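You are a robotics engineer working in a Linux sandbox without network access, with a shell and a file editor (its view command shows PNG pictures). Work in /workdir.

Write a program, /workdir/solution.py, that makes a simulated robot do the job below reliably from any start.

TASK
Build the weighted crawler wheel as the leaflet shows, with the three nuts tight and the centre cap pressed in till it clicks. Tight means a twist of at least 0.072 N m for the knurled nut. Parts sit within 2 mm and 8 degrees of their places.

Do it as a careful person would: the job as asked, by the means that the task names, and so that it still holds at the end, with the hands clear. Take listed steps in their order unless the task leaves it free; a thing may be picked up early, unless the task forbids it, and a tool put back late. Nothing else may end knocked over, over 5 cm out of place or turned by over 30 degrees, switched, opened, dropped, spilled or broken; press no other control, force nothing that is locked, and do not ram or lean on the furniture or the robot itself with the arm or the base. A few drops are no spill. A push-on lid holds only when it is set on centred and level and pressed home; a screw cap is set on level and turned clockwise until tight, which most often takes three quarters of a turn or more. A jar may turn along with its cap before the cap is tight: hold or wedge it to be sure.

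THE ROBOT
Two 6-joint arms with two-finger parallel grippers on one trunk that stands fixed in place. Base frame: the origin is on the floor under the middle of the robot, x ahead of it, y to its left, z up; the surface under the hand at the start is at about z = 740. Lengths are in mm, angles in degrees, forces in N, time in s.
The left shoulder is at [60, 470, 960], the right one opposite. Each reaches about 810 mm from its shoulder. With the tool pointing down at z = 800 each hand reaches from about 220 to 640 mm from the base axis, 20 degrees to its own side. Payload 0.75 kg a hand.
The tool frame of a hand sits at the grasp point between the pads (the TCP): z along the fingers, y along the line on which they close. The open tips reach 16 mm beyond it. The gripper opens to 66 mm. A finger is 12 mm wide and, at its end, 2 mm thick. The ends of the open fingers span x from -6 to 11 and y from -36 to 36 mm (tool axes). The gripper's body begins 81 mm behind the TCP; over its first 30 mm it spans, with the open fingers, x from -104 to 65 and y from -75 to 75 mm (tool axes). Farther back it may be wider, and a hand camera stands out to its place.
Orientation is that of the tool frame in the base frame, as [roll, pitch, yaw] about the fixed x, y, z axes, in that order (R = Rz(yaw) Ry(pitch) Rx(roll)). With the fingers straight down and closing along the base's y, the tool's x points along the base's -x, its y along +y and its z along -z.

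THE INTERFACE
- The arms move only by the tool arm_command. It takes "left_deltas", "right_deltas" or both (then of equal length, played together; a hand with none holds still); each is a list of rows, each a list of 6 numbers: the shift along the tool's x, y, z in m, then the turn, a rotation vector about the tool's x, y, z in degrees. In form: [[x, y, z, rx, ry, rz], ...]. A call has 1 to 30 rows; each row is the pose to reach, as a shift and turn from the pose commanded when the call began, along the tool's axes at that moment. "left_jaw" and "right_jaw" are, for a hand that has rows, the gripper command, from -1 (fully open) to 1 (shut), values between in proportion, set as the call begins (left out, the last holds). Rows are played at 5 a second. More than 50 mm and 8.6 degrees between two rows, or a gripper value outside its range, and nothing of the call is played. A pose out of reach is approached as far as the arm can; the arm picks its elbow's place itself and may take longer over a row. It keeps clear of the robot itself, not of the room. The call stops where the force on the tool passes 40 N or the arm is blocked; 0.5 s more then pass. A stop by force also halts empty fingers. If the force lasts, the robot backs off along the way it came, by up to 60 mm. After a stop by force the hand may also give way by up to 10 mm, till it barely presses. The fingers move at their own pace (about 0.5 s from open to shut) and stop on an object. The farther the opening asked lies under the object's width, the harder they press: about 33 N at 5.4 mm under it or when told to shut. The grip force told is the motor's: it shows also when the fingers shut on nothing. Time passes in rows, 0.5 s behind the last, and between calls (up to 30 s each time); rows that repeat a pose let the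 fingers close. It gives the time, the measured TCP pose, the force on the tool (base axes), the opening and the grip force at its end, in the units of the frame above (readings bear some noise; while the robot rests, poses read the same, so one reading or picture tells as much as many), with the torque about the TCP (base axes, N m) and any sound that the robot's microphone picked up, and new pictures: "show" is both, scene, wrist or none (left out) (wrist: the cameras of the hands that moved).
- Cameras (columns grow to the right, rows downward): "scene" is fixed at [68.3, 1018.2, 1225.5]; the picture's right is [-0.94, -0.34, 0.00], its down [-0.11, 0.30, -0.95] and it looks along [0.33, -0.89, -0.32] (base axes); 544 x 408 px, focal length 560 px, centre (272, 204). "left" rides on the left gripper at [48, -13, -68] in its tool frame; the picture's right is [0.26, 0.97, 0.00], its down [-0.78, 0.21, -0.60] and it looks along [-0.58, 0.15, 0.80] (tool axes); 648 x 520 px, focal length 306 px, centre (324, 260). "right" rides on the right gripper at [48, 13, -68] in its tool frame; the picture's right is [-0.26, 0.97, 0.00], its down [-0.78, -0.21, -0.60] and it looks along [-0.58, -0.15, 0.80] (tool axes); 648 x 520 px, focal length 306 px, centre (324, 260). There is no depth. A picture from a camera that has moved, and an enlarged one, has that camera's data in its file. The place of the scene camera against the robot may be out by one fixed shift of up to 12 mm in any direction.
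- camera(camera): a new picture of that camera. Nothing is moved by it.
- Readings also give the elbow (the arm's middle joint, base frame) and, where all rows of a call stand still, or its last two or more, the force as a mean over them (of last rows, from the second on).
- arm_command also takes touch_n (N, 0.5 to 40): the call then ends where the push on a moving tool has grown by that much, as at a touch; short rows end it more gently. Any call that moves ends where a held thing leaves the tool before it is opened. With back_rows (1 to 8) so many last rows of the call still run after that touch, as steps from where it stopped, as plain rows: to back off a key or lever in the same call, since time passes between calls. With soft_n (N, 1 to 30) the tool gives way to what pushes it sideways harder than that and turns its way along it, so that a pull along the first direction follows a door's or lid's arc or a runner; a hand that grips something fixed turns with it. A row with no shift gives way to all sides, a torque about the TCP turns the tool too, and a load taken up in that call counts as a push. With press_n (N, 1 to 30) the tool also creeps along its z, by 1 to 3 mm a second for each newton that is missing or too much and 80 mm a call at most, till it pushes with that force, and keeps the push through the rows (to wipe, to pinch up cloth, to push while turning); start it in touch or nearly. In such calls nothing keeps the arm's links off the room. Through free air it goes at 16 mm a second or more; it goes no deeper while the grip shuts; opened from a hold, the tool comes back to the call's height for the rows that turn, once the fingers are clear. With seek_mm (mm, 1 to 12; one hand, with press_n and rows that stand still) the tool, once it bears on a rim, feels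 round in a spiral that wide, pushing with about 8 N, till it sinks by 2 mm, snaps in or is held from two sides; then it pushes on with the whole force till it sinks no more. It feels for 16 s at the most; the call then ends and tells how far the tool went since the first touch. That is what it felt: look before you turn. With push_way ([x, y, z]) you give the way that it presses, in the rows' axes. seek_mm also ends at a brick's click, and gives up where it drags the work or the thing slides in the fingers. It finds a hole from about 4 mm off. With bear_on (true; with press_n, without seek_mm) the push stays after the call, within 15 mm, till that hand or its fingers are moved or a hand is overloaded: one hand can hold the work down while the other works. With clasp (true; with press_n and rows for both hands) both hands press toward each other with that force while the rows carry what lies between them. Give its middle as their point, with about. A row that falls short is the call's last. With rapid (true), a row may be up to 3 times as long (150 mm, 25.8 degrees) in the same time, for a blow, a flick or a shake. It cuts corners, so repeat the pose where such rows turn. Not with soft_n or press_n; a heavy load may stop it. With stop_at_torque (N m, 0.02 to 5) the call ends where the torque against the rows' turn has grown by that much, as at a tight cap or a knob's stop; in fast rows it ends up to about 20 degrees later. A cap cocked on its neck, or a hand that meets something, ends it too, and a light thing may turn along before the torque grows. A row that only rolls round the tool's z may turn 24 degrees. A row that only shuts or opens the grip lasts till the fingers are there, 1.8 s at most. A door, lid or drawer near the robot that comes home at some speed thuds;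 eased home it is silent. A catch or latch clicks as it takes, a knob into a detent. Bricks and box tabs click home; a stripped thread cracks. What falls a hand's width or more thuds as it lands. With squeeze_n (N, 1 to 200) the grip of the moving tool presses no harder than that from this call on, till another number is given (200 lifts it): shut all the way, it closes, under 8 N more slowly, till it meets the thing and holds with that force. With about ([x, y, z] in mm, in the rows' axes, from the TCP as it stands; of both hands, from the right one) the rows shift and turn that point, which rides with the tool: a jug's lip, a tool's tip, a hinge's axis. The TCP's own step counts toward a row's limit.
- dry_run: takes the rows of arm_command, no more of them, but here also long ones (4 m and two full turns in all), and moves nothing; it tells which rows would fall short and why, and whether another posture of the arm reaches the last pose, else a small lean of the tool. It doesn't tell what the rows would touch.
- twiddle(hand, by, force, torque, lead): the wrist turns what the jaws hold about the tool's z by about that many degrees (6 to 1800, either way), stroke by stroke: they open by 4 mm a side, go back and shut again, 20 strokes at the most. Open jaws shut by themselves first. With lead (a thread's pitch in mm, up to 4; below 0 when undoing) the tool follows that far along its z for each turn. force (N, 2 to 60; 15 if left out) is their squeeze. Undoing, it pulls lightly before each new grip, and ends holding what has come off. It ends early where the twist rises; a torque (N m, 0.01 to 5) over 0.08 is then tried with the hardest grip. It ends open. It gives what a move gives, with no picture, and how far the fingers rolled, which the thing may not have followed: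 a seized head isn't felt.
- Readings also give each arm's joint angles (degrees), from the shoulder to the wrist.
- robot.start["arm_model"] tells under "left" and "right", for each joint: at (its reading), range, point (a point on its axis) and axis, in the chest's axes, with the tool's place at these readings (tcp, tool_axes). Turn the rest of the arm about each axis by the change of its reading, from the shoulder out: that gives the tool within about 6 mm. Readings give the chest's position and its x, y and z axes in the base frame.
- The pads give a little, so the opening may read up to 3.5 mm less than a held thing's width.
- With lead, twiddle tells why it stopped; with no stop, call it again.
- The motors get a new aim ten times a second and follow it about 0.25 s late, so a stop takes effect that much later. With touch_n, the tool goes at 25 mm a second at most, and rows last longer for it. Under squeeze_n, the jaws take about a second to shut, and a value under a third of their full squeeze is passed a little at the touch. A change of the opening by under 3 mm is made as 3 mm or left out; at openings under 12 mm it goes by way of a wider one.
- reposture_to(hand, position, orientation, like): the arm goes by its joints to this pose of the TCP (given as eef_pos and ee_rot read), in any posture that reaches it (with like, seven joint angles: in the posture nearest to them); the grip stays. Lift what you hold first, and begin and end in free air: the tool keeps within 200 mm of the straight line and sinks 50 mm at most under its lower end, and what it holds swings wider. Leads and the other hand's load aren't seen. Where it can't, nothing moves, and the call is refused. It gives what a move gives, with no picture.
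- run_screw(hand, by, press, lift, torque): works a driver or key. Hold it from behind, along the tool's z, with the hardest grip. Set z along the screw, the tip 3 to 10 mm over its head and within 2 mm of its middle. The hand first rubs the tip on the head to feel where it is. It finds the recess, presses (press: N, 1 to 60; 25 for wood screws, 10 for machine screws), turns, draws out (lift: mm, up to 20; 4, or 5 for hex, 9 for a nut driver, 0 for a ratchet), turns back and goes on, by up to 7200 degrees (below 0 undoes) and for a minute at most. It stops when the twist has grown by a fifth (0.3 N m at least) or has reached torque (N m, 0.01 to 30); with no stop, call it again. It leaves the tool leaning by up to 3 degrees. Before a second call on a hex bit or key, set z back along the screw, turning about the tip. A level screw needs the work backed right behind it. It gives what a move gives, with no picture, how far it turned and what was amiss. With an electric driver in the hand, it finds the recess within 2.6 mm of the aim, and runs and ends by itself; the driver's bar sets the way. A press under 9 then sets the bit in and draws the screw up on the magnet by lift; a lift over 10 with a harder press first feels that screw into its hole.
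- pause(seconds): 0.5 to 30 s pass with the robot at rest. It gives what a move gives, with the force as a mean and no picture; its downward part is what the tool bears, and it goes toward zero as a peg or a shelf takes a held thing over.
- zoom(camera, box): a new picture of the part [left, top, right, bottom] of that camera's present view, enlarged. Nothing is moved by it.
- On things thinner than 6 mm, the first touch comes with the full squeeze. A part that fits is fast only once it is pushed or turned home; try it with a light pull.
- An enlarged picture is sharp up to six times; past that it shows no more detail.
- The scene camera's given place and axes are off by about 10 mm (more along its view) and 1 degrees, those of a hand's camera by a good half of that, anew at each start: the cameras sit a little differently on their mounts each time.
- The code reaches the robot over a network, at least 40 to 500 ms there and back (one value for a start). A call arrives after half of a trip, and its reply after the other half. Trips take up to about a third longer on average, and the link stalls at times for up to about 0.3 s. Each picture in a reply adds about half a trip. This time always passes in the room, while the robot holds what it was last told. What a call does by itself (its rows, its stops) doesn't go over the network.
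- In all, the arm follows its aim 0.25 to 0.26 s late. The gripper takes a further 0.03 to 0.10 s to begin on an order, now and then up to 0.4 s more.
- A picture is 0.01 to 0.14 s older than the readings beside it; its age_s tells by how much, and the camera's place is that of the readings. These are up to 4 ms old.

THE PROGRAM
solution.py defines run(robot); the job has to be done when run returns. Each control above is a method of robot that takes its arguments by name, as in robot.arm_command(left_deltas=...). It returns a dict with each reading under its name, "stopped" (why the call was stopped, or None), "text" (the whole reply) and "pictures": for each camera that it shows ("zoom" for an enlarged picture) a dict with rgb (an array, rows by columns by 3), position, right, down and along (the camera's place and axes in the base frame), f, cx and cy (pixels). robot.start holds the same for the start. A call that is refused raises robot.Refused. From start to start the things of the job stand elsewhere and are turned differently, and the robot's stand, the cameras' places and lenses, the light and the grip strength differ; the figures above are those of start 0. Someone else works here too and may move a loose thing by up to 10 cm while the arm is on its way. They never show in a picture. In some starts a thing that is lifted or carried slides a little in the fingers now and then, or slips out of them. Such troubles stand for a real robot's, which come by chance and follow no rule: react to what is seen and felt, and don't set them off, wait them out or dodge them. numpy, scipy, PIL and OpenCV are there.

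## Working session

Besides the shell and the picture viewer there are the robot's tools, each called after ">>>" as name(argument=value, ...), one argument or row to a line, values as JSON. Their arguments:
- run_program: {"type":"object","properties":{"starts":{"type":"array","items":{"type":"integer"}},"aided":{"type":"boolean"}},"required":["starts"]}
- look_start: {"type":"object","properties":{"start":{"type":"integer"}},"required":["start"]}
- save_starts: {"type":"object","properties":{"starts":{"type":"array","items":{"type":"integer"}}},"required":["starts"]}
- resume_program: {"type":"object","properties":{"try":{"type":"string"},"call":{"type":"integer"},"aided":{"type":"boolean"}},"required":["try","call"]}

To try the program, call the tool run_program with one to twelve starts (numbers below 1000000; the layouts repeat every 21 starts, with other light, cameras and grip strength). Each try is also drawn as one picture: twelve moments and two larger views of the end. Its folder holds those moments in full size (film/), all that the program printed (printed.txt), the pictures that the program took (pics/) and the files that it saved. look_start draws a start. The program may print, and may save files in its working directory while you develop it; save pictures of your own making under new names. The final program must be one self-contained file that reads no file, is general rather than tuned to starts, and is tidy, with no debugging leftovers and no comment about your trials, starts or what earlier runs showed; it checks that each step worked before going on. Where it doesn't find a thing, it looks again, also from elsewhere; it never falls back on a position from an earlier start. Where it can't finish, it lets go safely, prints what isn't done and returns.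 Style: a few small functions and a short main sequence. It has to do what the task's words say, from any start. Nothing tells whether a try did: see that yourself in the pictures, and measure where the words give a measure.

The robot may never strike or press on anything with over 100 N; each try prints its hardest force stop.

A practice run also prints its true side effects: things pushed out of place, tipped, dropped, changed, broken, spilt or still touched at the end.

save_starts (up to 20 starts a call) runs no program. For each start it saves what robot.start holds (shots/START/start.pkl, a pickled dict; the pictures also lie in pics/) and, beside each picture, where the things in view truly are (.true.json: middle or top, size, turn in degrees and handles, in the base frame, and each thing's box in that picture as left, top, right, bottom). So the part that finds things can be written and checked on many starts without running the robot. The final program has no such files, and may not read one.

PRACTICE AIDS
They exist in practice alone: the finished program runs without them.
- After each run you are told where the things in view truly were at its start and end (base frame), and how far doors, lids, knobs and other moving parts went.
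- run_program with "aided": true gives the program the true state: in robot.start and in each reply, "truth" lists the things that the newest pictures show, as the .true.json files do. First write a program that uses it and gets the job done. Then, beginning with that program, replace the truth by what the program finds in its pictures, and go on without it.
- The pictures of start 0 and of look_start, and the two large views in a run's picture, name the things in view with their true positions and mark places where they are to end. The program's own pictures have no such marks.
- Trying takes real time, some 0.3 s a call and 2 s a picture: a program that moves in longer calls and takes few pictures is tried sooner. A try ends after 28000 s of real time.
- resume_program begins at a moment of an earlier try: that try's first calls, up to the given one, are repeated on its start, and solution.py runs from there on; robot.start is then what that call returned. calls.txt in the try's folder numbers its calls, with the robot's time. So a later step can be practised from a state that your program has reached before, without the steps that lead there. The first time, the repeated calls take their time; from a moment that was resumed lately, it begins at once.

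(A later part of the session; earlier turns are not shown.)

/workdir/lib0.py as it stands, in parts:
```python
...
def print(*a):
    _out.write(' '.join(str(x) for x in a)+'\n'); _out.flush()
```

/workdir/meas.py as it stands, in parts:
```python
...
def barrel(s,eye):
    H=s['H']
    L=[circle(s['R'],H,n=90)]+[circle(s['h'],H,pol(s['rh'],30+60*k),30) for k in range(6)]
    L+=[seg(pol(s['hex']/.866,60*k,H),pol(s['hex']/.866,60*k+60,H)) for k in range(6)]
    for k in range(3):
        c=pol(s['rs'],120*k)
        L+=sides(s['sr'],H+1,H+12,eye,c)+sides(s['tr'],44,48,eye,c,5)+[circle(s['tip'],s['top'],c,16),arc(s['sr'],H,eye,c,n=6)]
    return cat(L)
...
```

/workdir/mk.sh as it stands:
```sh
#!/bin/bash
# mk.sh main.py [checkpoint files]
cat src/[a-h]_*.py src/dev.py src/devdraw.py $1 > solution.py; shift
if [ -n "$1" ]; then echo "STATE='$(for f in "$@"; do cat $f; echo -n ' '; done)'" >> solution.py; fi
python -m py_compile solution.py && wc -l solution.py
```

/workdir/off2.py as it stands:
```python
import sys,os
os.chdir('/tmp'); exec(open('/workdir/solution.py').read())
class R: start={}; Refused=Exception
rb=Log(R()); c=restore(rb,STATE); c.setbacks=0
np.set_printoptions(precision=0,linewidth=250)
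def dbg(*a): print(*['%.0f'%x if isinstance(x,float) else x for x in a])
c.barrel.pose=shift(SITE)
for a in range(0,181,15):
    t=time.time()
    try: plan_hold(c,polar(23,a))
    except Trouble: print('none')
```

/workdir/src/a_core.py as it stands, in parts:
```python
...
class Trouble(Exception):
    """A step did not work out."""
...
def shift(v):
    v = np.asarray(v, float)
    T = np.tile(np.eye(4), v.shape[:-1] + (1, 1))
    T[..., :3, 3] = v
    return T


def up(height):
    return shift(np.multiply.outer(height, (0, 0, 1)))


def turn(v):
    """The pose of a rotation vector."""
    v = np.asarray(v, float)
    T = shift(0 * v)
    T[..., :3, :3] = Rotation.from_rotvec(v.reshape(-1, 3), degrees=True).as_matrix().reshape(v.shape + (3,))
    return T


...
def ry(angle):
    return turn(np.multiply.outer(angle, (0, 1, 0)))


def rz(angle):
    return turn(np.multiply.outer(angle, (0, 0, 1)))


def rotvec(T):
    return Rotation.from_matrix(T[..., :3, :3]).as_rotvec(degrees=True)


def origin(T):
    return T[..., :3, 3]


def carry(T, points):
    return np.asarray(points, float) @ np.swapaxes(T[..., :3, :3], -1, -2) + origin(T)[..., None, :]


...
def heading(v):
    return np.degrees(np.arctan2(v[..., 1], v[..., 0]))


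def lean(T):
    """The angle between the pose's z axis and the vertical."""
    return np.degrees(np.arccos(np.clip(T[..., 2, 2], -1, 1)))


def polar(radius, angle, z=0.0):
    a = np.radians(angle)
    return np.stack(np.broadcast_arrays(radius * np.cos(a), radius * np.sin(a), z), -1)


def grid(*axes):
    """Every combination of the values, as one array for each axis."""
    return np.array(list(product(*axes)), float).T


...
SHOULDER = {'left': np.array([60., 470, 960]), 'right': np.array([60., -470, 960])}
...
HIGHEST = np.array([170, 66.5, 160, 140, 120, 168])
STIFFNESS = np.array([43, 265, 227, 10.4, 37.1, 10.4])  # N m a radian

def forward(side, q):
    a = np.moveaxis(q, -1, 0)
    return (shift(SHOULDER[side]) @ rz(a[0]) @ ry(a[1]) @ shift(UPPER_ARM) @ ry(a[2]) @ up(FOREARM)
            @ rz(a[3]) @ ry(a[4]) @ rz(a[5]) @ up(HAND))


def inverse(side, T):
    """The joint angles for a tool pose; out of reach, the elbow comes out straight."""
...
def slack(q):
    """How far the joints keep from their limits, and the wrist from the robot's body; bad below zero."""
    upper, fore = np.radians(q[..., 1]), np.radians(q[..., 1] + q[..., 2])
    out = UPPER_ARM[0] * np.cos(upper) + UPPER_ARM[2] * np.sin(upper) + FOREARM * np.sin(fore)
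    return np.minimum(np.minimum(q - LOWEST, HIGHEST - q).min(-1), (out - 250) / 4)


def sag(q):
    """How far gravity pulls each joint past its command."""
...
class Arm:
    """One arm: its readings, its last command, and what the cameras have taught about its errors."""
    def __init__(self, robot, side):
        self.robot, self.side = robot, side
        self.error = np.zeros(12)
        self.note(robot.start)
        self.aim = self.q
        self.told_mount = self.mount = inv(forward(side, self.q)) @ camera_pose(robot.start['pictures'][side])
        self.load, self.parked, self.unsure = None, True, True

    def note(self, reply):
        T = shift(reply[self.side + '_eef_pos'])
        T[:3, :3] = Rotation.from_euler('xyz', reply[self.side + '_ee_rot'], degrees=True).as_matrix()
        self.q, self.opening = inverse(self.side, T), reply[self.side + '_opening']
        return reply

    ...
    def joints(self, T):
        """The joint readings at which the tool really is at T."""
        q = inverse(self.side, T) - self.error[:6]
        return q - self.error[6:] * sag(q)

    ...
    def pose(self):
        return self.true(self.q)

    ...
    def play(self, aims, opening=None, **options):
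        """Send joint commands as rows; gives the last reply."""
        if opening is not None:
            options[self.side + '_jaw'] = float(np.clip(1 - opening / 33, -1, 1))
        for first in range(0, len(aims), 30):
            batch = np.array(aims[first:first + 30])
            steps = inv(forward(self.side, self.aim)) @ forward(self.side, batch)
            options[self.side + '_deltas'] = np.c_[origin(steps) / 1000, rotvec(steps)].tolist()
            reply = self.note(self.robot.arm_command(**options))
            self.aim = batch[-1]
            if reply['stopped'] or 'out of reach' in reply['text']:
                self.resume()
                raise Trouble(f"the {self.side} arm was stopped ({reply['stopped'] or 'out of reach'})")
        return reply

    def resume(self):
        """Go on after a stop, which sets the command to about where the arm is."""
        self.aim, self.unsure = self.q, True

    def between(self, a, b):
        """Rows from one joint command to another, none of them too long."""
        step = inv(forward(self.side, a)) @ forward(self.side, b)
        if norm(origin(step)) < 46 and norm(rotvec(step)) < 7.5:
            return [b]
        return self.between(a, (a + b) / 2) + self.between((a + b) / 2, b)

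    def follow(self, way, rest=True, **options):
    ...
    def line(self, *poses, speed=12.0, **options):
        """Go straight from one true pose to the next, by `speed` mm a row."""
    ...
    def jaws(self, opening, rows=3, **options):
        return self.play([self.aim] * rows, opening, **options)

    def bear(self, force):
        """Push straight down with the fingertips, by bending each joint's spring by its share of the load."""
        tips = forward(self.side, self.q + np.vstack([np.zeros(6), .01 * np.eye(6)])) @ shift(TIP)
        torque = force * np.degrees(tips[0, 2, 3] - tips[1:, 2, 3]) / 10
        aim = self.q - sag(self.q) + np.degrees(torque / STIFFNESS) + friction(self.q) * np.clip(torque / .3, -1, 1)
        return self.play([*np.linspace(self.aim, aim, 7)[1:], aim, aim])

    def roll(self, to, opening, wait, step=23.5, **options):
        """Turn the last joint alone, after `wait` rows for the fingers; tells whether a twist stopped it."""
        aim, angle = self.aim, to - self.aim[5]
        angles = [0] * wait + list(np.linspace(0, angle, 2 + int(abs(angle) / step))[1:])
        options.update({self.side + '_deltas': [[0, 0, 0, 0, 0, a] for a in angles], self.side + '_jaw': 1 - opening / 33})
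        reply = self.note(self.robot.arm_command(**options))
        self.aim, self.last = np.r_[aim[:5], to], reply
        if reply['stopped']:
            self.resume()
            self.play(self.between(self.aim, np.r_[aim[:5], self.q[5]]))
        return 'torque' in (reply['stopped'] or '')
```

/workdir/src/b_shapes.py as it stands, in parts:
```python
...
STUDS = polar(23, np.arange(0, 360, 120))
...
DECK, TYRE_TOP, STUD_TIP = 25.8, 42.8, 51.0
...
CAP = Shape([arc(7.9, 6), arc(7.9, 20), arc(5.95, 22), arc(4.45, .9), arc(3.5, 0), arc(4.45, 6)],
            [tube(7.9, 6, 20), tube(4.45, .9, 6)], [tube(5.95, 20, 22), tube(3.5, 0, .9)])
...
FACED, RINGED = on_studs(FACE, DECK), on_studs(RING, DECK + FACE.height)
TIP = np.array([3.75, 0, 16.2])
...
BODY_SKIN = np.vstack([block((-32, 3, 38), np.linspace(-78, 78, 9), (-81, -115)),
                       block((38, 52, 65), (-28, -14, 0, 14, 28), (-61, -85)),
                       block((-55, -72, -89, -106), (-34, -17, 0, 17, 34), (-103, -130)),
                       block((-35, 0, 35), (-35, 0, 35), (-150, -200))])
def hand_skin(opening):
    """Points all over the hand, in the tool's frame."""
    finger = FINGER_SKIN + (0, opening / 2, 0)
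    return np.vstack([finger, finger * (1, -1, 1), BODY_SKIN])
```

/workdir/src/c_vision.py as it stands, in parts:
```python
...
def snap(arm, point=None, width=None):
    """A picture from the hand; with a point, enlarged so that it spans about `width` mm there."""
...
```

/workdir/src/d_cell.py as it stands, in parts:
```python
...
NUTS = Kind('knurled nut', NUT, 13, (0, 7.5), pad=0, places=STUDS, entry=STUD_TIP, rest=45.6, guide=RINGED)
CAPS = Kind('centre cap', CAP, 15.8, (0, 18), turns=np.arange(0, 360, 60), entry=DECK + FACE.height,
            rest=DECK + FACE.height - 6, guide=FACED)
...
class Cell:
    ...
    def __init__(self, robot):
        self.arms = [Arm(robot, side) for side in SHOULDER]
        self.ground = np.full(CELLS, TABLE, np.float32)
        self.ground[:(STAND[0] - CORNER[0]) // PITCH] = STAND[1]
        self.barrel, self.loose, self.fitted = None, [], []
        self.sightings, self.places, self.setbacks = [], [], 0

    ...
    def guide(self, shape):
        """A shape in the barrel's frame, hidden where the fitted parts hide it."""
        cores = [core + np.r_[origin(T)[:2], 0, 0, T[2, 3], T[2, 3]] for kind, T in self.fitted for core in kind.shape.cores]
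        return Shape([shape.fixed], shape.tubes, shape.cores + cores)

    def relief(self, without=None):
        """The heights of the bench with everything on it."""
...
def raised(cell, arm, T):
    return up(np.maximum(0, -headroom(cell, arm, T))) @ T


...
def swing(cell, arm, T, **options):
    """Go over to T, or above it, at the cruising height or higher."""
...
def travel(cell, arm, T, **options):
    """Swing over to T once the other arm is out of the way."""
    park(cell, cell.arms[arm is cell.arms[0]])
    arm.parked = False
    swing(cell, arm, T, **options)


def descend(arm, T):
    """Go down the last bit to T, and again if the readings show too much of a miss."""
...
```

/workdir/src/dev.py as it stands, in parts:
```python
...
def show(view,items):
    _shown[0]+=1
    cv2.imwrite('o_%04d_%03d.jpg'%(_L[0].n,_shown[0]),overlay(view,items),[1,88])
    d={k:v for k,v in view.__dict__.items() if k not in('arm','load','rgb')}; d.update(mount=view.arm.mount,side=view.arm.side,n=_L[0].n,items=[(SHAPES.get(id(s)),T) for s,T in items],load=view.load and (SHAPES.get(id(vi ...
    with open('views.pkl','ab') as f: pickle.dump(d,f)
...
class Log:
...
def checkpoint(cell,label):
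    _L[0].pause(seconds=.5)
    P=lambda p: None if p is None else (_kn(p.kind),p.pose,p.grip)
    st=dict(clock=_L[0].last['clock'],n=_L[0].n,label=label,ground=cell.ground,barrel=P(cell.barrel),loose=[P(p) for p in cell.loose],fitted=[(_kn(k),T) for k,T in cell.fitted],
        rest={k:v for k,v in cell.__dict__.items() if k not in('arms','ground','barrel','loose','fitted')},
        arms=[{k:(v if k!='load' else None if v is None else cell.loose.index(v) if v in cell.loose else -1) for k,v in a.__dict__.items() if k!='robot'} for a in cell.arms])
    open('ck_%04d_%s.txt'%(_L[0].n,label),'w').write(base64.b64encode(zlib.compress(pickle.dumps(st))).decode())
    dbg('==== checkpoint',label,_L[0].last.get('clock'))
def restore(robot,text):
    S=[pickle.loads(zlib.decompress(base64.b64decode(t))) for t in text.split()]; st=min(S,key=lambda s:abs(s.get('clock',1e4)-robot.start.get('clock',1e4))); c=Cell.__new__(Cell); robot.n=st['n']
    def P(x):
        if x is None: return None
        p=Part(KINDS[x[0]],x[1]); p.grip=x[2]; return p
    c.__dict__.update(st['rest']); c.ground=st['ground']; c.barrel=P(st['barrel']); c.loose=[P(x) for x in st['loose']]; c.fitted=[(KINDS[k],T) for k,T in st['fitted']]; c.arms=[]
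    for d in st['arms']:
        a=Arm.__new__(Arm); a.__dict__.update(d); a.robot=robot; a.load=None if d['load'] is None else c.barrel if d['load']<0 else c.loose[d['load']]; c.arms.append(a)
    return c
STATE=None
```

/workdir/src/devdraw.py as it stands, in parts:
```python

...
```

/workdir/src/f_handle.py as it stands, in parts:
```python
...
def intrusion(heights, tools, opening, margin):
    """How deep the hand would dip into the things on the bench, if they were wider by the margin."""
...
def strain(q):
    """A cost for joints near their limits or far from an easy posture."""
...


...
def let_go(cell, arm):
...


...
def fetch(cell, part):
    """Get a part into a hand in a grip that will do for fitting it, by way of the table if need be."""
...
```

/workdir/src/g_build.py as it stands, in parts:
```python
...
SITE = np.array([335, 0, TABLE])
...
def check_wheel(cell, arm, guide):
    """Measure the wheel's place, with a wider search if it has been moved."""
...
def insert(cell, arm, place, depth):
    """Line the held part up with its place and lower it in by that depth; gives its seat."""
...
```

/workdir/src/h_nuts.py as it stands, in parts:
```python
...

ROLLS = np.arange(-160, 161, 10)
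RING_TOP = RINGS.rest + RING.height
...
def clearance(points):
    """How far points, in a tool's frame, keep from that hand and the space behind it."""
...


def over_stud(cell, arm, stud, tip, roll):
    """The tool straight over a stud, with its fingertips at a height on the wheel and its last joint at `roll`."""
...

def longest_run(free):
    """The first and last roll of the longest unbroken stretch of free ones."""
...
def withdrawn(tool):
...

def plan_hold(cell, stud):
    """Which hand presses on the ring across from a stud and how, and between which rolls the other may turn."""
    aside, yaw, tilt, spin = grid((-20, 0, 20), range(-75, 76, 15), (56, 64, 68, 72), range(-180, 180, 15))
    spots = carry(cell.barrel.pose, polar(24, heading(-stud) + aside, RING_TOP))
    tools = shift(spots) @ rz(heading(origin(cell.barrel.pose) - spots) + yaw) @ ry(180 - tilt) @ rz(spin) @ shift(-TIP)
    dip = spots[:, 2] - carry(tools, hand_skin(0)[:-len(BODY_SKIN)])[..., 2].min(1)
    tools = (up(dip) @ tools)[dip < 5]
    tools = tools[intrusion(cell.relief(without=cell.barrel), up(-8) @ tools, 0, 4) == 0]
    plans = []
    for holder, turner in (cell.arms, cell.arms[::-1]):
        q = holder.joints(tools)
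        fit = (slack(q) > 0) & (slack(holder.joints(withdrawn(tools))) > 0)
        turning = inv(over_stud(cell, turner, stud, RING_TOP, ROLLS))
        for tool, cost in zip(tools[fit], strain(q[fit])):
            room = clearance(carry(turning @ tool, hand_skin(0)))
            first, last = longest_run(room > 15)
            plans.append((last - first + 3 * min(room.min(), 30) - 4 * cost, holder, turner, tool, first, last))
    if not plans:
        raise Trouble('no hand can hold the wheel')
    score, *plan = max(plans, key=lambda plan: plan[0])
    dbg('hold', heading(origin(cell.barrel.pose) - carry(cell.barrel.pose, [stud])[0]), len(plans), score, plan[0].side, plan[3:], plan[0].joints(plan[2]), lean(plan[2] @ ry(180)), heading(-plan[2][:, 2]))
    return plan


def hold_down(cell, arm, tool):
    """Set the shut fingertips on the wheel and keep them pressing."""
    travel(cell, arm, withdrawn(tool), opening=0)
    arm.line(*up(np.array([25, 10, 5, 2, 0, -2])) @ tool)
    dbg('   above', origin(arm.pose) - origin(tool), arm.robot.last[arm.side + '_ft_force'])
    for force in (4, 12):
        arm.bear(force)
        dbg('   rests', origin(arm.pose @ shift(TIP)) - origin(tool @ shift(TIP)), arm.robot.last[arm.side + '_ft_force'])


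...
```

```bash
cd /workdir && sed -n 1,40p an6.py; cat an7.py | head -20; python - <<'E'
import pickle
L=pickle.load(open('runs/010_start21/log.pkl','rb')); print(type(L),len(L)); 
x=L[5] if isinstance(L,list) else L; print(str(x)[:1500])
E
tail -8 runs/022_start21/calls.txt | cut -c1-400
```

```text
exec(open('lib0.py').read().split('_out=open')[0])
from scipy.optimize import least_squares
rows=pickle.load(open('ctl.pkl','rb'))
def levers(a):
    B=Rz(0); F=Ry(a[1]+a[2]); R=F@Rz(a[3])@Ry(a[4]); e=Ry(a[1])@[59.55,0,300]; w=F@[0,0,300]; t=R[:,2]
    g=np.cross(t,[0,0,-1.])
    return np.array([e[0]/300,w[0]/300,t[0],g@F[:,2],g@R[:,1]])
A=[];D=[];Sg=[];L=[]
for r0,r1 in zip(rows,rows[1:]):
    if r0[:2]!=r1[:2] or r1[7]: continue
    dq=r1[3]-r0[3]; A.append(r1[3]); D.append(r1[4]); Sg.append(np.sign(dq)*(abs(dq)>1.5)); L.append(levers(r1[3]))
A,D,Sg,L=map(np.array,(A,D,Sg,L))
def fit(j,X,names):
    k=Sg[:,j]!=0; r=least_squares(lambda x:X[k]@x-D[k,j],np.zeros(X.shape[1]),loss='soft_l1',f_scale=.15)
    print(j,dict(zip(names.split(),r.x.round(3))),'sd %.3f'%(1.48*np.median(abs(r.fun))),k.sum())
one=np.ones(len(A))
fit(0,np.c_[one,Sg[:,0]],'1 s')
fit(1,np.c_[one,L[:,:3],Sg[:,1],Sg[:,1:2]*L[:,:3]],'1 e w t s se sw st')
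fit(1,np.c_[L[:,:3],Sg[:,1],Sg[:,1]*(L[:,:3]@[.8,.55,.15])],'e w t s sg')
fit(2,np.c_[one,L[:,1:3],Sg[:,2],Sg[:,2:3]*L[:,1:3]],'1 w t s sw st')
fit(2,np.c_[L[:,1:3],Sg[:,2]],'w t s')
fit(3,np.c_[one,L[:,3],Sg[:,3],Sg[:,3]*abs(L[:,3])],'1 g s sg')
fit(4,np.c_[one,L[:,4],Sg[:,4],Sg[:,4]*abs(L[:,4]),np.cos(np.radians(A[:,5]))],'1 g s sg cos')
fit(5,np.c_[one,Sg[:,5]],'1 s')
exec(open('src/a_core.py').read())
import pickle
rows=pickle.load(open('ctl.pkl','rb')); E=[]
for r0,r1 in zip(rows,rows[1:]):
    if r0[:2]!=r1[:2] or r1[7]: continue
    dq=r1[3]-r0[3]; q=r1[3]; e=r1[4]-(-sag(q)+friction(q)*np.sign(dq))
    assert np.allclose(inverse('left',forward('left',q)),q)
    if (abs(dq)>1.5).all():
        D=inv(forward(r1[1],q))@forward(r1[1],q+e); E.append(np.r_[e,origin(D),rotvec(D)])
E=np.array(E); print(len(E),E.mean(0).round(2),E.std(0).round(2))
<class 'list'> 119
('camera', {'camera': 'left'}, {'stopped': None, 'text': 'taken', 'taken': '', 'truth': [{'name': 'wheel barrel', 'centre': [568.0, -83.0, 765.0], 'size': [64.0, 64.0, 51.0], 'yaw': -81.0, 'tilt': 0, 'foot_top_z': [740.0, 791.0]}, {'name': 'brass slug', 'centre': [506.0, 118.0, 762.0], 'size': [11.0, 11.0, 31.0], 'yaw': -89.0, 'tilt': 0, 'foot_top_z': [747.0, 778.0]}, {'name': 'brass slug', 'centre': [533.0, -192.0, 755.0], 'size': [11.0, 11.0, 31.0], 'yaw': 91.0, 'tilt': 0, 'foot_top_z': [740.0, 771.0]}, {'name': 'brass slug', 'centre': [550.0, 63.0, 762.0], 'size': [11.0, 11.0, 31.0], 'yaw': 147.0, 'tilt': 0, 'foot_top_z': [747.0, 778.0]}, {'name': 'brass slug', 'centre': [514.0, -154.0, 755.0], 'size': [11.0, 11.0, 31.0], 'yaw': 52.0, 'tilt': 0, 'foot_top_z': [740.0, 771.0]}, {'name': 'brass slug', 'centre': [584.0, 31.0, 762.0], 'size': [11.0, 11.0, 31.0], 'yaw': 30.0, 'tilt': 0, 'foot_top_z': [747.0, 778.0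]}, {'name': 'brass slug', 'centre': [477.0, -70.0, 755.0], 'size': [11.0, 11.0, 31.0], 'yaw': -99.0, 'tilt': 0, 'foot_top_z': [740.0, 771.0]}, {'name': 'hex hub', 'centre': [600.0, 144.0, 760.0], 'size': [12.0, 14.0, 26.0], 'yaw': 173.0, 'tilt': 0, 'foot_top_z': [747.0, 773.0]}, {'name': 'spoked face', 'centre': [466.0, 282.0, 747.0], 'size': [55.0, 55.0, 14.0], 'yaw': -108.0, 'tilt': 0, 'foot_top_z': [740.0, 754.0]}, {'name': 'crawler tyre', 'centre': [590.0, -288.0, 768.0], 'size': [120.0, 120.0, 42.0], 'yaw': -86.0, 'tilt': 0, 'foot_top_z': [747.0, 789.0]}, {'name':
327 616.7 s arm_command
328 618.2 s arm_command
329 618.4 s zoom
330 619.9 s pause
331 624.8 s arm_command
332 628.4 s arm_command
333 630.7 s arm_command
334 632.6 s arm_command
```

```bash
cd /workdir && cat an5.py | head -30; cat > an8.py <<'E'
exec(open('src/a_core.py').read())
import pickle,glob
np.set_printoptions(precision=3,suppress=True,linewidth=200)
X=[];Y=[];Q=[]
for f in sorted(glob.glob('runs/010_start*/log.pkl')):
    L=pickle.load(open(f,'rb')); cmd={}
    for name,kw,r in L:
        for s in('left','right'):
            if name=='reposture_to' and kw['hand']==s:
                T=shift(kw['position']); T[:3,:3]=Rotation.from_euler('xyz',kw['orientation'],degrees=True).as_matrix(); cmd[s]=T
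            elif name=='arm_command' and s+'_deltas' in kw and s in cmd:
                d=np.array(kw[s+'_deltas'][-1]); cmd[s]=cmd[s]@shift(d[:3]*1000)@turn(d[3:])
                if r['stopped'] or 'press_n' in kw: cmd.pop(s); continue
            else: continue
            T=shift(r[s+'_eef_pos']); T[:3,:3]=Rotation.from_euler('xyz',r[s+'_ee_rot'],degrees=True).as_matrix()
            q=inverse(s,T); a=inverse(s,cmd[s]); Ts=forward(s,q+.01*np.eye(6))
            J=np.c_[np.degrees(origin(Ts)-origin(T))/10,rotvec(Ts@inv(T))/.01]
            tau=-J@np.r_[r[s+'_ft_force'],r[s+'_moment']]
            X.append(a-q+sag(q)); Y.append(tau); Q.append(q)
X,Y,Q=map(np.array,(X,Y,Q)); k=(abs(X)<3).all(1); X,Y,Q=X[k],Y[k],Q[k]; print(len(X))
for j in range(6):
    print(j,'sd x',X[:,j].std().round(3),'sd tau',Y[:,j].std().round(3),'corr',np.corrcoef(X[:,j],Y[:,j])[0,1].round(2),'K fwd',np.degrees(np.polyfit(X[:,j],Y[:,j],1)[0]).round(0),'K rev',np.degrees(1/np.polyfit(Y[:,j],X[:,j],1)[0]).round(0))
E
python an8.py
```

```text
exec(open('an3.py').read().split('groups={}')[0])
S,ms=pickle.load(open('fingerfit.pkl','rb')); print(S.reshape(6,3))
keys=[(str(s),side) for s in range(21,29) for side in('left','right')]
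MR={'left':rv([-31.16,-24.,72.41]),'right':rv([-25.7,-33.39,100.78])}; MT={'left':np.array([47.5,-12.6,-67.4]),'right':np.array([47.5,12.6,-67.4])}
groups={}
for o in obs:
    if o['score']>.25: groups.setdefault((o['d'][-2:],o['side']),[]).append(o)
D=[]
for i,(d,side) in enumerate(keys):
    G=groups[(d,side)]; Mr,Mt=M[side]
    for o in G:
        C,cp=o['cam']; R=C@Mr.T; o['a']=ik(side,cp-R@Mt,R); o['g']=grav(side,o['a'])
    B=G[0]['B']; mr=rv(ms[i][3:])@MR[side]; mt=MT[side]+ms[i][:3]
    def res(x,raw=False):
        out=[]
        for o in G:
            p,R=fk(side,o['a']+x[6:12]+np.r_[0,x[12],x[13],x[14],x[14],0]*o['g']/[1,10,5,1,1,1])
            C=R@rv(x[3:6])@mr; cp=p+R@(mt+x[:3])
            Rb,tb=o['pose']; top=(tb+Rb[:,2]*25)*(.992+x[15]/100)
            e=top-C.T@(np.r_[B['centre'][:2]+x[17:19],765]-cp); u=top/np.linalg.norm(top); e=e-u*(u@e)*.6
            w=Rot.from_matrix(C@Rb@Rz(-(B['yaw']-30+x[16]))).as_rotvec(degrees=True)
            out+=[*(e/.3),*(w/.15)]
        if raw: return np.array(out).reshape(-1,6)*[.3,.3,.3,.15,.15,.15]
        return np.r_[out,x/np.array([3,3,3,.5,.5,.1,2,2,2,2,2,2,1,1,1,1,.4,.4,.4])]
    r=least_squares(res,np.zeros(19)); x=r.x; sd=np.sqrt(np.diag(np.linalg.inv(r.jac.T@r.jac)))
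    D.append(np.r_[x,ms[i]])
    print(d,side[0],len(G),'finger',ms[i].round(1),'dm',x[:3].round(1),x[3:5].round(1),'sd',sd[:3].round(1),'off',x[6:12].round(1),'fl',x[12:15].round(1),'sc %.1f'%x[15])
print(np.mean(D,0)); print(np.std(D,0))
576
0 sd x 0.153 sd tau 0.556 corr 0.07 K fwd 15.0 K rev 2961.0
1 sd x 0.78 sd tau 1.099 corr -0.25 K fwd -20.0 K rev -325.0
2 sd x 0.528 sd tau 3.67 corr 0.73 K fwd 290.0 K rev 547.0
3 sd x 0.188 sd tau 0.183 corr 0.37 K fwd 20.0 K rev 153.0
4 sd x 0.325 sd tau 2.621 corr -0.32 K fwd -147.0 K rev -1455.0
5 sd x 0.237 sd tau 0.053 corr 0.27 K fwd 4.0 K rev 48.0
```

```bash
cd /workdir && sed -i 's/STIFFNESS = np.array(\[43, 265, 227, 10.4, 37.1, 10.4\])/STIFFNESS = np.array([250, 265, 250, 140, 150, 20])/' src/a_core.py && sed -i 's/for force in (4, 12):/for force in (4, 8, 12):/; s/polar(24, heading/polar(25, heading/; s/room > 15/room > 13/' src/h_nuts.py && ./mk.sh t5.py runs/018_start21/ck_0309_ring.txt; python off2.py
```

```text
1302 solution.py
hold 180 76 -21 left [np.int64(-160), np.int64(-160)] [ -47.   37.  110. -105.   39.    4.] 56 85
hold -165 110 7 right [np.int64(-140), np.int64(-90)] [  43.   44.  112.  118.   60. -160.] 72 -85
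hold -150 196 117 right [np.int64(-160), np.int64(0)] [  42.   44.  112.  117.   60. -160.] 72 -85
hold -135 297 134 right [np.int64(-160), np.int64(0)] [  41.   44.  112.  116.   60. -159.] 72 -85
hold -120 381 152 right [np.int64(-160), np.int64(0)] [  40.   44.  111.  115.   60. -158.] 72 -85
hold -105 441 321 right [np.int64(-160), np.int64(160)] [  39.   45.  110.  114.   60. -157.] 72 -85
hold -90 486 327 right [np.int64(-160), np.int64(160)] [  36.   50.   96.   92.   67. -146.] 72 -70
hold -75 487 331 right [np.int64(-160), np.int64(160)] [  35.   53.   87.   82.   74. -140.] 72 -60
hold -60 490 332 right [np.int64(-160), np.int64(160)] [  35.   54.   85.   81.   74. -139.] 72 -60
hold -45 503 332 right [np.int64(-160), np.int64(160)] [  35.   59.   74.   73.   82. -134.] 72 -50
hold -30 520 332 right [np.int64(-160), np.int64(160)] [  35.   60.   71.   73.   83. -133.] 72 -50
hold -15 549 173 right [np.int64(-10), np.int64(160)] [  35.   61.   69.   73.   83. -131.] 72 -50
hold -0 580 122 right [np.int64(10), np.int64(160)] [  36.   60.   67.   70.   81. -113.] 68 -50
```

>>> resume_program(
  try="018_start21",
  call=309,
  aided=true,
)

```text
start 21: the program ran to its end; ended at 765 s after 95 calls; force stops 0; side effects: none; picture: runs/023_start21/film.png
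truly, at the start (base frame, mm): wheel barrel middle [568.0, -83.0, 765.0], turned -81.0 degrees; brass slug middle [506.0, 118.0, 762.0], turned -89.0 degrees; brass slug middle [533.0, -192.0, 755.0], turned 91.0 degrees; brass slug middle [550.0, 63.0, 762.0], turned 147.0 degrees; brass slug middle [514.0, -154.0, 755.0], turned 52.0 degrees; brass slug middle [584.0, 31.0, 762.0], turned 30.0 degrees; brass slug middle [477.0, -70.0, 755.0], turned -99.0 degrees; hex hub middle [600.0, 144.0, 760.0], turned 173.0 degrees; spoked face middle [466.0, 282.0, 747.0], turned -108.0 degrees; crawler tyre middle [590.0, -288.0, 768.0], turned -86.0 degrees; bead ring middle [464.0, -288.0, 757.0], turned -92.0 degrees; knurled nut middle [436.0, -503.0, 745.0], turned 152.0 degrees; knurled nut middle [316.0, -277.0, 745.0], turned 169.0 degrees; knurled nut middle [279.0, -330.0, 745.0], turned -46.0 degrees; centre cap middle [437.0, -445.0, 755.0], turned 78.0 degrees; wheel tyre board middle [530.0, -345.0, 747.0], turned -92.0 degrees
truly, at the end (base frame, mm): wheel barrel middle [338.0, 17.0, 765.0], turned -90.0 degrees; brass slug middle [339.0, 34.0, 759.0], turned -55.0 degrees; brass slug middle [533.0, -192.0, 755.0], turned 91.0 degrees; brass slug middle [550.0, 63.0, 762.0], turned 147.0 degrees; brass slug middle [514.0, -154.0, 755.0], turned 52.0 degrees; brass slug middle [584.0, 31.0, 762.0], turned 30.0 degrees; brass slug middle [354.0, 26.0, 759.0], turned 174.0 degrees; hex hub middle [339.0, 17.0, 757.0], turned 90.0 degrees; spoked face middle [338.0, 17.0, 773.0], turned 151.0 degrees; crawler tyre middle [338.0, 17.0, 762.0], turned -26.0 degrees; bead ring middle [339.0, 17.0, 783.0], turned -90.0 degrees; knurled nut middle [327.0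, 37.0, 791.0], turned -93.0 degrees; knurled nut middle [279.0, -330.0, 745.0], turned -46.0 degrees; wheel weight board middle [536.0, 108.0, 747.0], turned -89.0 degrees; wheel tyre board middle [530.0, -345.0, 747.0], turned -92.0 degrees; blue phase lead middle [604.0, 317.0, 750.0]
```

```bash
cd /workdir; cat runs/023_start21/dbg.txt | cut -c1-200 | tail -n +9
```

```text
[322 608s c2]    peck [-0.59 -0.37 50.65] [-2.9, -6.7, 0.7]
[322 608s c2] on tip [ 0.38 -0.19 52.9 ] q5 -147.4 aim -147.5 open 11.00 32.80 F [-2.9, -6.7, 0.7] M [0.15, -0.08, 0.03] | other [341.61 399.35 950.93] [-0.2, 0.3, -0.8]
[323 610s c2] turn tip [ 0.72 -0.04 52.8 ] q5 -27.8 aim -27.5 open 11.40 11.30 F [-8.0, -16.4, -0.7] M [0.19, -0.13, 0.05] | other [341.61 399.35 950.93] [0.2, -0.1, 0.0]
[325 613s c2]       look 0.48 0.67 wheel [ 0.68 -0.08  0.27] [-0.11  0.15 -2.21] nut [ 0.59  0.93 49.22]
[325 613s c2]       truth [('wheel', [335.0, 4.0, 765.0], -65.0, 0), ('knurl', [317.0, 17.0, 795.0], -160.0, 0)]
[329 618s c2]    wheel 90 0.76 [-0.22 -0.12  0.27] [-0.12  1.18 -3.88]
[330 620s c2] ==== checkpoint nuton 619.80
[330 620s c3] hold -34.93 522 331.29 right [np.int64(-160), np.int64(160)] [  35.15   57.84   76.06   76.34   78.52 -134.35] 72.00 -54.38
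[332 628s c3]    above [0.53 1.04 0.97] [2.0, 2.0, -1.4]
[333 630s c3]    rests [0.46 1.3  0.82] [4.2, 3.3, 7.4]
[334 633s c3]    rests [0.6  1.65 0.75] [3.1, 0.7, 11.3]
[335 635s c3]    rests [0.29 2.11 0.64] [-3.1, -1.9, 16.7]
[339 642s c3]    wheel 90 0.83 [-0.86 -0.04  0.53] [ 0.49  0.1  -1.47]
[340 645s c3]       descend [0.74 0.33 0.24]
[340 645s c3] down tip [ 0.88 -0.13 48.84] q5 -2.2 aim -1.9 open 23.90 0.00 F [-4.4, 8.8, -1.0] M [-0.25, -0.24, -0.12] | other [358.36 -23.77 799.66] [-0.6, 0.1, 15.7]
[342 648s c3]       nut 0.87 [-0.11 -0.29  0.21] [-0.7   0.99 15.9 ]
[342 648s c3]       miss [ 1.31 -2.04  1.03]
[344 650s c3]       nut 0.80 [ 0.26 -0.25  0.24] [ 3.19 -0.81 12.78]
[344 650s c3]       miss [-1.06  1.54 -1.83]
[346 652s c3]       nut 0.80 [ 0.11 -0.07 -0.  ] [ 2.46 -0.52 13.29]
[346 652s c3]       miss [-0.66  0.86 -1.34]
[347 654s c3]       truth [('wheel', [336.0, 4.0, 765.0], -65.0, 0), ('knurl', [317.0, 17.0, 795.0], -160.0, 0)]
[348 659s c3] turn 319 tip [ 0.39  1.73 47.44] q5 159.4 aim 160.0 open 11.00 33.10 F [3.4, -6.4, 0.3] M [0.02, 0.22, 0.05] | other [358.36 -23.77 799.76] [0.7, 0.5, 14.9]
[350 663s c3]       nut 0.93 [0.68 2.   0.25] [ 0.1  -1.18 14.88]
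[350 663s c3]       miss [-0.92 -1.54 -0.04]
[352 665s c3]       nut 0.93 [0.06 0.06 0.05] [ 2.08 -1.45 13.43]
[352 665s c3]       miss [-1.52  0.33 -1.44]
[353 667s c3]       truth [('wheel', [336.0, 5.0, 765.0], -68.0, 0), ('knurl', [318.0, 19.0, 795.0], -110.0, 0)]
[354 674s c3] turn 639 tip [ 1.73  3.11 46.73] q5 159.7 aim 160.0 open 11.00 33.20 F [3.4, -5.8, 0.8] M [-0.19, 0.05, 0.03] | other [358.26 -23.58 799.76] [0.1, 0.0, 15.6]
[356 678s c3]       nut 0.82 [ 0.41  1.6  -0.23] [-0.16 -0.67 14.88]
[356 678s c3]       miss [-0.38 -1.72 -0.76]
[358 680s c3]       nut 0.84 [ 0.05 -0.08 -0.27] [ 2.14 -1.4  13.45]
[358 680s c3]       miss [-1.48  0.39 -2.45]
[360 682s c3]       nut 0.90 [-0.19 -0.15  0.1 ] [ 2.16 -0.64 13.85]
[360 682s c3]       miss [-0.76  0.53 -1.96]
[361 684s c3]       truth [('wheel', [336.0, 6.0, 765.0], -70.0, 0), ('knurl', [318.0, 21.0, 794.0], -65.0, 0)]
[362 688s c3] turn 958 tip [ 4.86  7.33 46.03] q5 159.4 aim 160.0 open 11.00 33.20 F [0.4, -0.1, 1.0] M [0.07, 0.15, 0.07] | other [357.75 -23.28 799.36] [-1.5, -1.5, 15.5]
[364 693s c3]       nut 0.72 [3.21 3.9  1.18] [-1.4  -3.06 14.3 ]
[364 693s c3]       miss [-2.57 -3.29 -0.86]
[366 695s c4]       nut 0.85 [-0.29  0.68 -1.12] [ 1.7  -1.72 13.72]
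[366 695s c4]       miss [-1.71 -0.11 -2.54]
[368 697s c4]       nut 0.83 [-0.04  0.1  -0.41] [ 1.91 -1.61 15.73]
[368 697s c4]       miss [-1.64  0.09 -0.94]
[369 699s c4]       truth [('wheel', [336.0, 9.0, 765.0], -77.0, 0), ('knurl', [321.0, 26.0, 794.0], -19.0, 0)]
[370 704s c4] turn 1277 tip [ 6.4   7.97 47.21] q5 159.5 aim 160.0 open 11.00 33.30 F [-1.5, 2.5, 0.2] M [-0.27, 0.02, 0.04] | other [358.26 -23.28 799.26] [0.1, -0.4, 15.4]
[372 708s c4]       nut 0.90 [0.21 1.99 0.52] [-0.03 -0.64 16.44]
[372 708s c4]       miss [-0.34 -1.61 -0.25]
[374 710s c4]       nut 0.90 [-0.4   0.3  -0.09] [ 1.06 -1.49 15.23]
[374 710s c4]       miss [-1.37 -0.71 -1.55]
[376 712s c4]       nut 0.92 [ 0.21  0.01 -0.16] [ 2.09 -0.99 14.39]
[376 712s c4]       miss [-1.07  0.39 -2.55]
[377 714s c4]       truth [('wheel', [336.0, 10.0, 765.0], -79.0, 0), ('knurl', [321.0, 28.0, 793.0], 26.0, 0)]
[378 721s c4] turn 1597 tip [ 7.6  10.44 47.19] q5 159.6 aim 160.0 open 11.00 32.80 F [-2.6, 2.7, 0.5] M [-0.11, -0.05, 0.01] | other [358.15 -25.7  794.74] [-0.2, 0.1, 13.2]
[380 726s c4]       nut 0.80 [0.41 1.18 1.6 ] [-0.39 -1.89 15.81]
[380 726s c4]       miss [-1.53 -2.13 -0.07]
[382 728s c4]       nut 0.90 [-0.42  0.42 -0.64] [ 1.58 -0.97 15.56]
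[382 728s c4]       miss [-0.96 -0.11 -0.96]
[382 728s c4]       truth [('wheel', [335.0, 12.0, 766.0], -81.0, 1), ('knurl', [321.0, 30.0, 793.0], 72.0, 1)]
[383 732s c4] turn 1917 tip [ 7.92 10.5  47.37] q5 159.8 aim 160.0 open 11.00 32.90 F [2.7, -5.0, 1.2] M [0.4, 0.26, 0.04] | other [356.94 -24.7  794.44] [0.4, 1.3, 12.0]
[385 737s c4]       nut 0.64 [0.63 0.01 0.91] [-0.61 -4.24 16.27]
[385 737s c4]       miss [-3.83 -2.68  0.13]
[387 739s c4]       nut 0.73 [-0.5   1.23 -0.48] [-0.63 -2.37 15.34]
[387 739s c4]       miss [-1.94 -2.52 -1.28]
[389 741s c4]       nut 0.71 [-0.2   0.41 -0.81] [ 1.   -2.57 15.36]
[389 741s c4]       miss [-2.42 -0.97 -2.06]
[390 743s c4]       truth [('wheel', [335.0, 13.0, 766.0], -82.0, 0), ('knurl', [321.0, 31.0, 792.0], 116.0, 0)]
[391 748s c4]    # arm_command stopped in row 14 (left hand): the torque grew by the amount asked; the commanded pose is now the measured one ['stopped in row 14 (left hand): the torque grew by the am
[392 749s c4] turn 2119 tip [ 7.35 11.38 46.75] q5 42.5 aim 42.6 open 11.00 32.70 F [2.3, -4.9, 0.2] M [0.4, 0.17, -0.14] | other [356.04 -23.8  795.24] [0.4, 0.3, -1.7]
[393 750s c4] ==== checkpoint seat 749.90
[395 753s c4]       nut 0.90 [-1.04  2.52 -0.6 ] [-1.94  4.47 21.84]
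[395 753s c4]       miss [ 4.97 -2.6   3.5 ]
[397 755s c4]       nut 0.90 [-0.37  0.28 -0.36] [-0.76  4.38 23.84]
[397 755s c4]       miss [ 4.62 -1.18  5.16]
[399 757s c4]       nut 0.90 [ 0.08  0.11 -0.18] [ 0.22  4.16 24.06]
[399 757s c4]       miss [ 4.22 -0.33  5.18]
[400 759s c4]       truth [('wheel', [335.0, 16.0, 765.0], -80.0, 0), ('knurl', [320.0, 34.0, 791.0], -82.0, 0)]
[401 762s c4]    # arm_command stopped in row 8 (left hand): the torque grew by the amount asked; the commanded pose is now the measured one ['stopped in row 8 (left hand): the torque grew by the amou
[402 763s c4] tight 0.08 True 5 tip [15.75 12.17 53.71] q5 -154.0 aim -152.9 open 11.80 32.50 F [2.1, -4.3, 0.3] M [0.35, 0.16, -0.07] | other [356.04 -23.99 795.55] [0.7, 1.5, -1.0]
[404 765s c4]       nut 0.29 [ 0.11 -5.08 -3.27] [ 3.84  3.6  28.46]
[404 765s c4] Traceback (most recent call last):
  File "solution.py", line 1285, in run
    tighten(c,STUDS[1],10,.06,.16); checkpoint(c,'nut')
    ~~~~~~~^^^^^^^^^^^^^^^^^^^^^^^
  File "solution.py", line 1274, in tighten
    nut=centre_on(arm,nut,first,tip); tr()
  File "solution.py", line 1170, in centre_on
    nut = find_nut(arm, nut)
  File "solution.py", line 1162, in find_nut
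    raise Trouble('the nut is not on its stud')
<run_path>.Trouble: the nut is not on its stud
```

```bash
cd /workdir
./mo.sh 2 0.7 runs/023_start21/o_0339* runs/023_start21/scene*.jpg
python - <<'E'
s=open('src/a_core.py').read()
i=s.index('    def roll(self'); 
s=s[:i]+'''    def roll(self, to, opening, wait, step=23.5, **options):
        """Turn the last joint alone, after `wait` rows for the fingers; gives why it was stopped, if it was."""
        angle = to - self.aim[5]
        angles = [0] * wait + list(np.linspace(0, angle, 2 + int(abs(angle) / step))[1:])
        options.update({self.side + '_deltas': [[0, 0, 0, 0, 0, a] for a in angles], self.side + '_jaw': 1 - opening / 33})
        self.aim = np.r_[self.aim[:5], to]
        return self.send(options)['stopped'] or ''
'''
old=s[s.index("            reply = self.note(self.robot.arm_command(**options))\n            self.aim = batch[-1]"):s.index("    def between")]
s=s.replace(old,'''            self.aim = batch[-1]
            reply = self.send(options)
            if reply['stopped'] or 'out of reach' in reply['text']:
                self.unsure = True
                raise Trouble(f"the {self.side} arm was stopped ({reply['stopped'] or 'out of reach'})")
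        return reply

    def send(self, options):
        """One call of the robot. A stop sets the commands of both arms to about where they are."""
        reply = self.robot.arm_command(**options)
        for arm in self.pair:
            arm.note(reply)
            if reply['stopped']:
                arm.aim, arm.unsure = arm.q - sag(arm.q) / 2, True
        return reply

''')
s=s.replace("self.load, self.parked, self.unsure = None, True, True","self.load, self.parked, self.unsure, self.pair = None, True, True, [self]")
open('src/a_core.py','w').write(s)
s=open('src/d_cell.py').read()
s=s.replace("""        self.arms = [Arm(robot, side) for side in SHOULDER]
""","""        self.arms = [Arm(robot, side) for side in SHOULDER]
        for arm in self.arms:
            arm.pair = self.arms
""")
open('src/d_cell.py','w').write(s)
s=open('src/dev.py').read()
s=s.replace("if k!='robot'}","if k not in('robot','pair')}").replace("c.arms.append(a)","c.arms.append(a); a.pair=c.arms")
open('src/dev.py','w').write(s)

s=open('src/h_nuts.py').read()
i=s.index('def plan_hold')
s=s[:i].replace("ROLLS = np.arange(-160, 161, 10)","TWIST = .12  # N m: well over the 0.072 asked for, as the arm feels a twist only roughly\nROLLS = np.arange(-160, 151, 10)")+'''def holding_poses(cell, stud):
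    """Ways to lay the shut fingertips on the ring, or else on the tyre, across from a stud; and which are on the tyre."""
    aside, yaw, tilt, spin = grid((-50, -20, 0, 20, 50), range(-75, 76, 15), (56, 64, 68, 72), range(-180, 180, 15))
    on_tyre = abs(aside) > 30
    spots = carry(cell.barrel.pose, polar(25 + 14 * on_tyre, heading(-stud) + aside, np.where(on_tyre, TYRE_TOP, RING_TOP)))
    tools = shift(spots) @ rz(heading(origin(cell.barrel.pose) - spots) + yaw) @ ry(180 - tilt) @ rz(spin) @ shift(-TIP)
    dip = spots[:, 2] - carry(tools, hand_skin(0)[:-len(BODY_SKIN)])[..., 2].min(1)
    tools = up(dip) @ tools
    fit = (dip < 5) & (intrusion(cell.relief(without=cell.barrel), up(-8) @ tools, 0, 4) == 0)
    return tools[fit], on_tyre[fit]


def plan_hold(cell, stud):
    """Which hand holds the wheel and at what pose, which hand turns the nut and between what rolls."""
    tools, on_tyre = holding_poses(cell, stud)
    plans = []
    for holder, turner in (cell.arms, cell.arms[::-1]):
        q = holder.joints(tools)
        fit = (slack(q) > 0) & (slack(holder.joints(withdrawn(tools))) > 0)
        turning = inv(over_stud(cell, turner, stud, RING_TOP, ROLLS))
        for tool, cost in zip(tools[fit], 4 * strain(q[fit]) + 230 * on_tyre[fit]):
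            room = clearance(carry(turning @ tool, hand_skin(0)))
            first, last = longest_run(room > 13)
            plans += [(last - first + 3 * min(room.min(), 30) - cost, holder, tool, turner, first, last)] * (last - first > 80)
    if not plans:
        raise Trouble('no hand can hold the wheel')
    score, *plan = max(plans, key=lambda plan: plan[0])
    dbg('hold', heading(origin(cell.barrel.pose) - carry(cell.barrel.pose, [stud])[0]), len(plans), score, plan[0].side, *plan[3:], plan[0].joints(plan[1]), lean(plan[1] @ ry(180)), heading(-plan[1][:, 2]), 'r', norm(origin(inv(cell.barrel.pose) @ plan[1] @ shift(TIP))[:2]))
    return plan


def press_down(arm):
    """Press on what lies under the fingertips until the arm reads about 15 N."""
    for force in (5, 9, 12, 15):
        reading = arm.bear(force)[arm.side + '_ft_force'][2]
        dbg('   press', force, reading, origin(arm.pose @ shift(TIP)))
        if reading > 14:
            return


def run_down(arm, holder, tool, first, last):
    """Turn the nut under the tool, stroke by stroke; tells whether it twice in a row resisted with the full twist."""
    descend(arm, tool)
    for _ in range(2 + 2600 // (last - first)):
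        stopped = arm.roll(last, 0, 4, stop_at_torque=TWIST)
        dbg('   stroke', arm.q[5], arm.opening, origin(arm.pose) - origin(tool), stopped, origin(holder.pose @ shift(TIP)))
        if not -5 < arm.opening - NUTS.width < 3:
            return False
        if stopped:
            press_down(holder)
            stopped = arm.roll(arm.aim[5] + 20, 0, 1, step=2, stop_at_torque=TWIST)
            dbg('   confirm', arm.q[5], arm.opening, stopped)
            return 'torque' in stopped
        arm.roll(first, 24, 2)
        if norm(origin(arm.pose) - origin(tool)) > 2.5:
            descend(arm, tool)
    return False


def tighten(cell, stud):
    """Run a nut down till it is tight, while the other hand keeps the wheel from turning along."""
    holder, hold, arm, first, last = plan_hold(cell, stud)
    travel(cell, holder, withdrawn(hold), opening=0)
    holder.line(*up(np.array([25, 10, 5, 2, 0, -2])) @ hold)
    arm.parked = False
    above = raised(cell, arm, over_stud(cell, arm, stud, STUD_TIP + 20, first))
    aside = shift(polar(120, heading(SHOULDER[arm.side] - origin(above)))) @ above
    try:
        press_down(holder)
        swing(cell, arm, aside, opening=24)
        arm.line(above)
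        check_wheel(cell, arm, cell.guide(RINGED))
        tight = run_down(arm, holder, over_stud(cell, arm, stud, RING_TOP + 4, first), first, last)
    finally:
        arm.jaws(24)
        arm.line(up(10) @ arm.pose, up(above[2, 3] - arm.pose[2, 3]) @ arm.pose)
        arm.line(shift(origin(aside) - origin(above)) @ arm.pose)
        holder.line(up(12) @ holder.pose, withdrawn(hold))
    travel(cell, arm, above, opening=66)
    check_wheel(cell, arm, cell.guide(RINGED))
    if not tight:
        raise Trouble('a nut is not tight yet')


def click_home(arm):
    """Press the held cap in, harder each time, till it clicks."""
    for force in (6, 10, 14, 18, 23):
        reply = arm.bear(force)
        dbg('   click', force, reply[arm.side + '_ft_force'], origin(arm.pose @ arm.load.grip))
        if 'heard' in reply['text']:
            arm.line(arm.pose)
            return
    raise Trouble('the centre cap does not click')
'''
open('src/h_nuts.py','w').write(s)
open('t5.py','w').write('''
def tr(c): dbg('      truth',[(t['name'][:5],t['centre'],t['yaw'],t['tilt']) for t in c.arms[0].robot.truth or [] if t['name'] in('knurled nut','wheel barrel','centre cap','bead ring') and abs(t['centre'][1])<80])
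def start_nut(c,place):
    part=min((p for p in c.loose if p.kind is NUTS),key=lambda p:norm(p.middle-SITE))
    arm=fetch(c,part); seat=insert(c,arm,place,0)
    arm.roll(arm.aim[5]+120,0,1)
    let_go(c,arm); c.loose.remove(part); c.fitted.append((NUTS,seat@up(NUTS.entry-1.5)))
    arm.jaws(66); check_wheel(c,arm,c.guide(RINGED)); tr(c)
def run(robot):
    robot=Log(robot); c=restore(robot,STATE); c.setbacks=0
    try:
        for s in STUDS[[1,0]]:
            start_nut(c,s)
            for k in range(2):
                try: tighten(c,s); tr(c); break
                except Trouble as e: dbg(e); tr(c)
        checkpoint(c,'nuts')
        part=[p for p in c.loose if p.kind is CAPS][0]
        arm=fetch(c,part); seat=insert(c,arm,CAPS.places[0],0); click_home(arm)
        let_go(c,arm); arm.jaws(66); show(snap(arm,origin(c.barrel.pose@up(45)),80),[(CAP,c.barrel.pose@seat@up(CAPS.rest))]); tr(c)
    except Exception: dbg(traceback.format_exc())
''')
E
./mk.sh t5.py runs/018_start21/ck_0309_ring.txt; python off2.py
```

```text
1299 solution.py
Traceback (most recent call last):
  File "/workdir/off2.py", line 10, in <module>
    try: plan_hold(c,polar(23,a))
         ~~~~~~~~~^^^^^^^^^^^^^^^
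  File "<string>", line 1149, in plan_hold
TypeError: can't multiply sequence by non-int of type 'numpy.bool'
```

View /workdir/v/a.png

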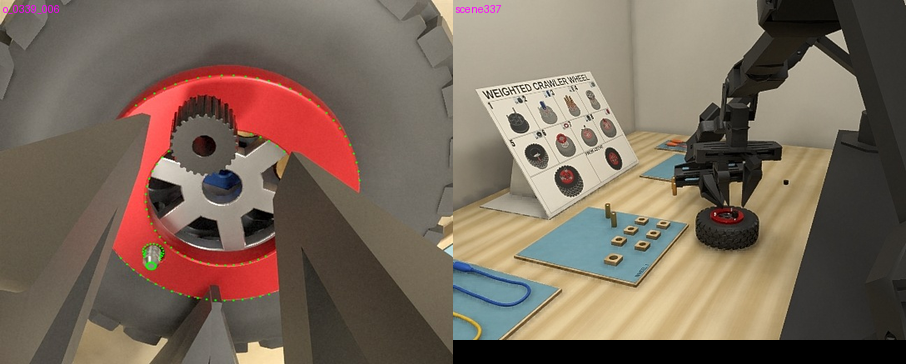

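```bash
cd /workdir && python - <<'E'
s=open('src/h_nuts.py').read()
s=s.replace("""            plans += [(last - first + 3 * min(room.min(), 30) - cost, holder, tool, turner, first, last)] * (last - first > 80)
""","""            if last - first > 80:
                plans.append((last - first + 3 * min(room.min(), 30) - cost, holder, tool, turner, first, last))
""").replace("25 + 14 * on_tyre","24 + 15 * on_tyre").replace("room > 13","room > 12")
open('src/h_nuts.py','w').write(s)
E
./mk.sh t5.py runs/018_start21/ck_0309_ring.txt; python off2.py
```

```text
1300 solution.py
hold 180 2 -120 right -160 -10 [  42.   41.  115.  116.   56. -144.] 68 -85 r 39
hold -165 10 -109 right -160 0 [  37.   45.  104.   92.   63. -163.] 68 -70 r 39
hold -150 25 117 right -160 0 [  42.   44.  112.  117.   60. -160.] 72 -85 r 24
hold -135 46 132 right -160 0 [  41.   44.  112.  116.   60. -159.] 72 -85 r 24
hold -120 78 149 right -160 0 [  40.   44.  111.  115.   60. -158.] 72 -85 r 24
hold -105 115 309 right -160 150 [  39.   45.  110.  114.   60. -157.] 72 -85 r 24
hold -90 156 314 right -160 150 [  36.   50.   96.   92.   67. -146.] 72 -70 r 24
hold -75 170 319 right -160 150 [  35.   57.   78.   77.   78. -136.] 72 -55 r 24
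hold -60 184 320 right -160 150 [  35.   54.   85.   81.   74. -139.] 72 -60 r 24
hold -45 153 320 right -160 150 [  35.   59.   73.   73.   82. -134.] 72 -50 r 24
hold -30 127 319 right -160 150 [  35.   60.   71.   73.   83. -133.] 72 -50 r 24
hold -15 90 160 right -10 150 [  35.   61.   69.   73.   83. -131.] 72 -50 r 24
hold -0 61 112 right 10 150 [  36.   60.   67.   70.   80. -113.] 68 -50 r 24
```

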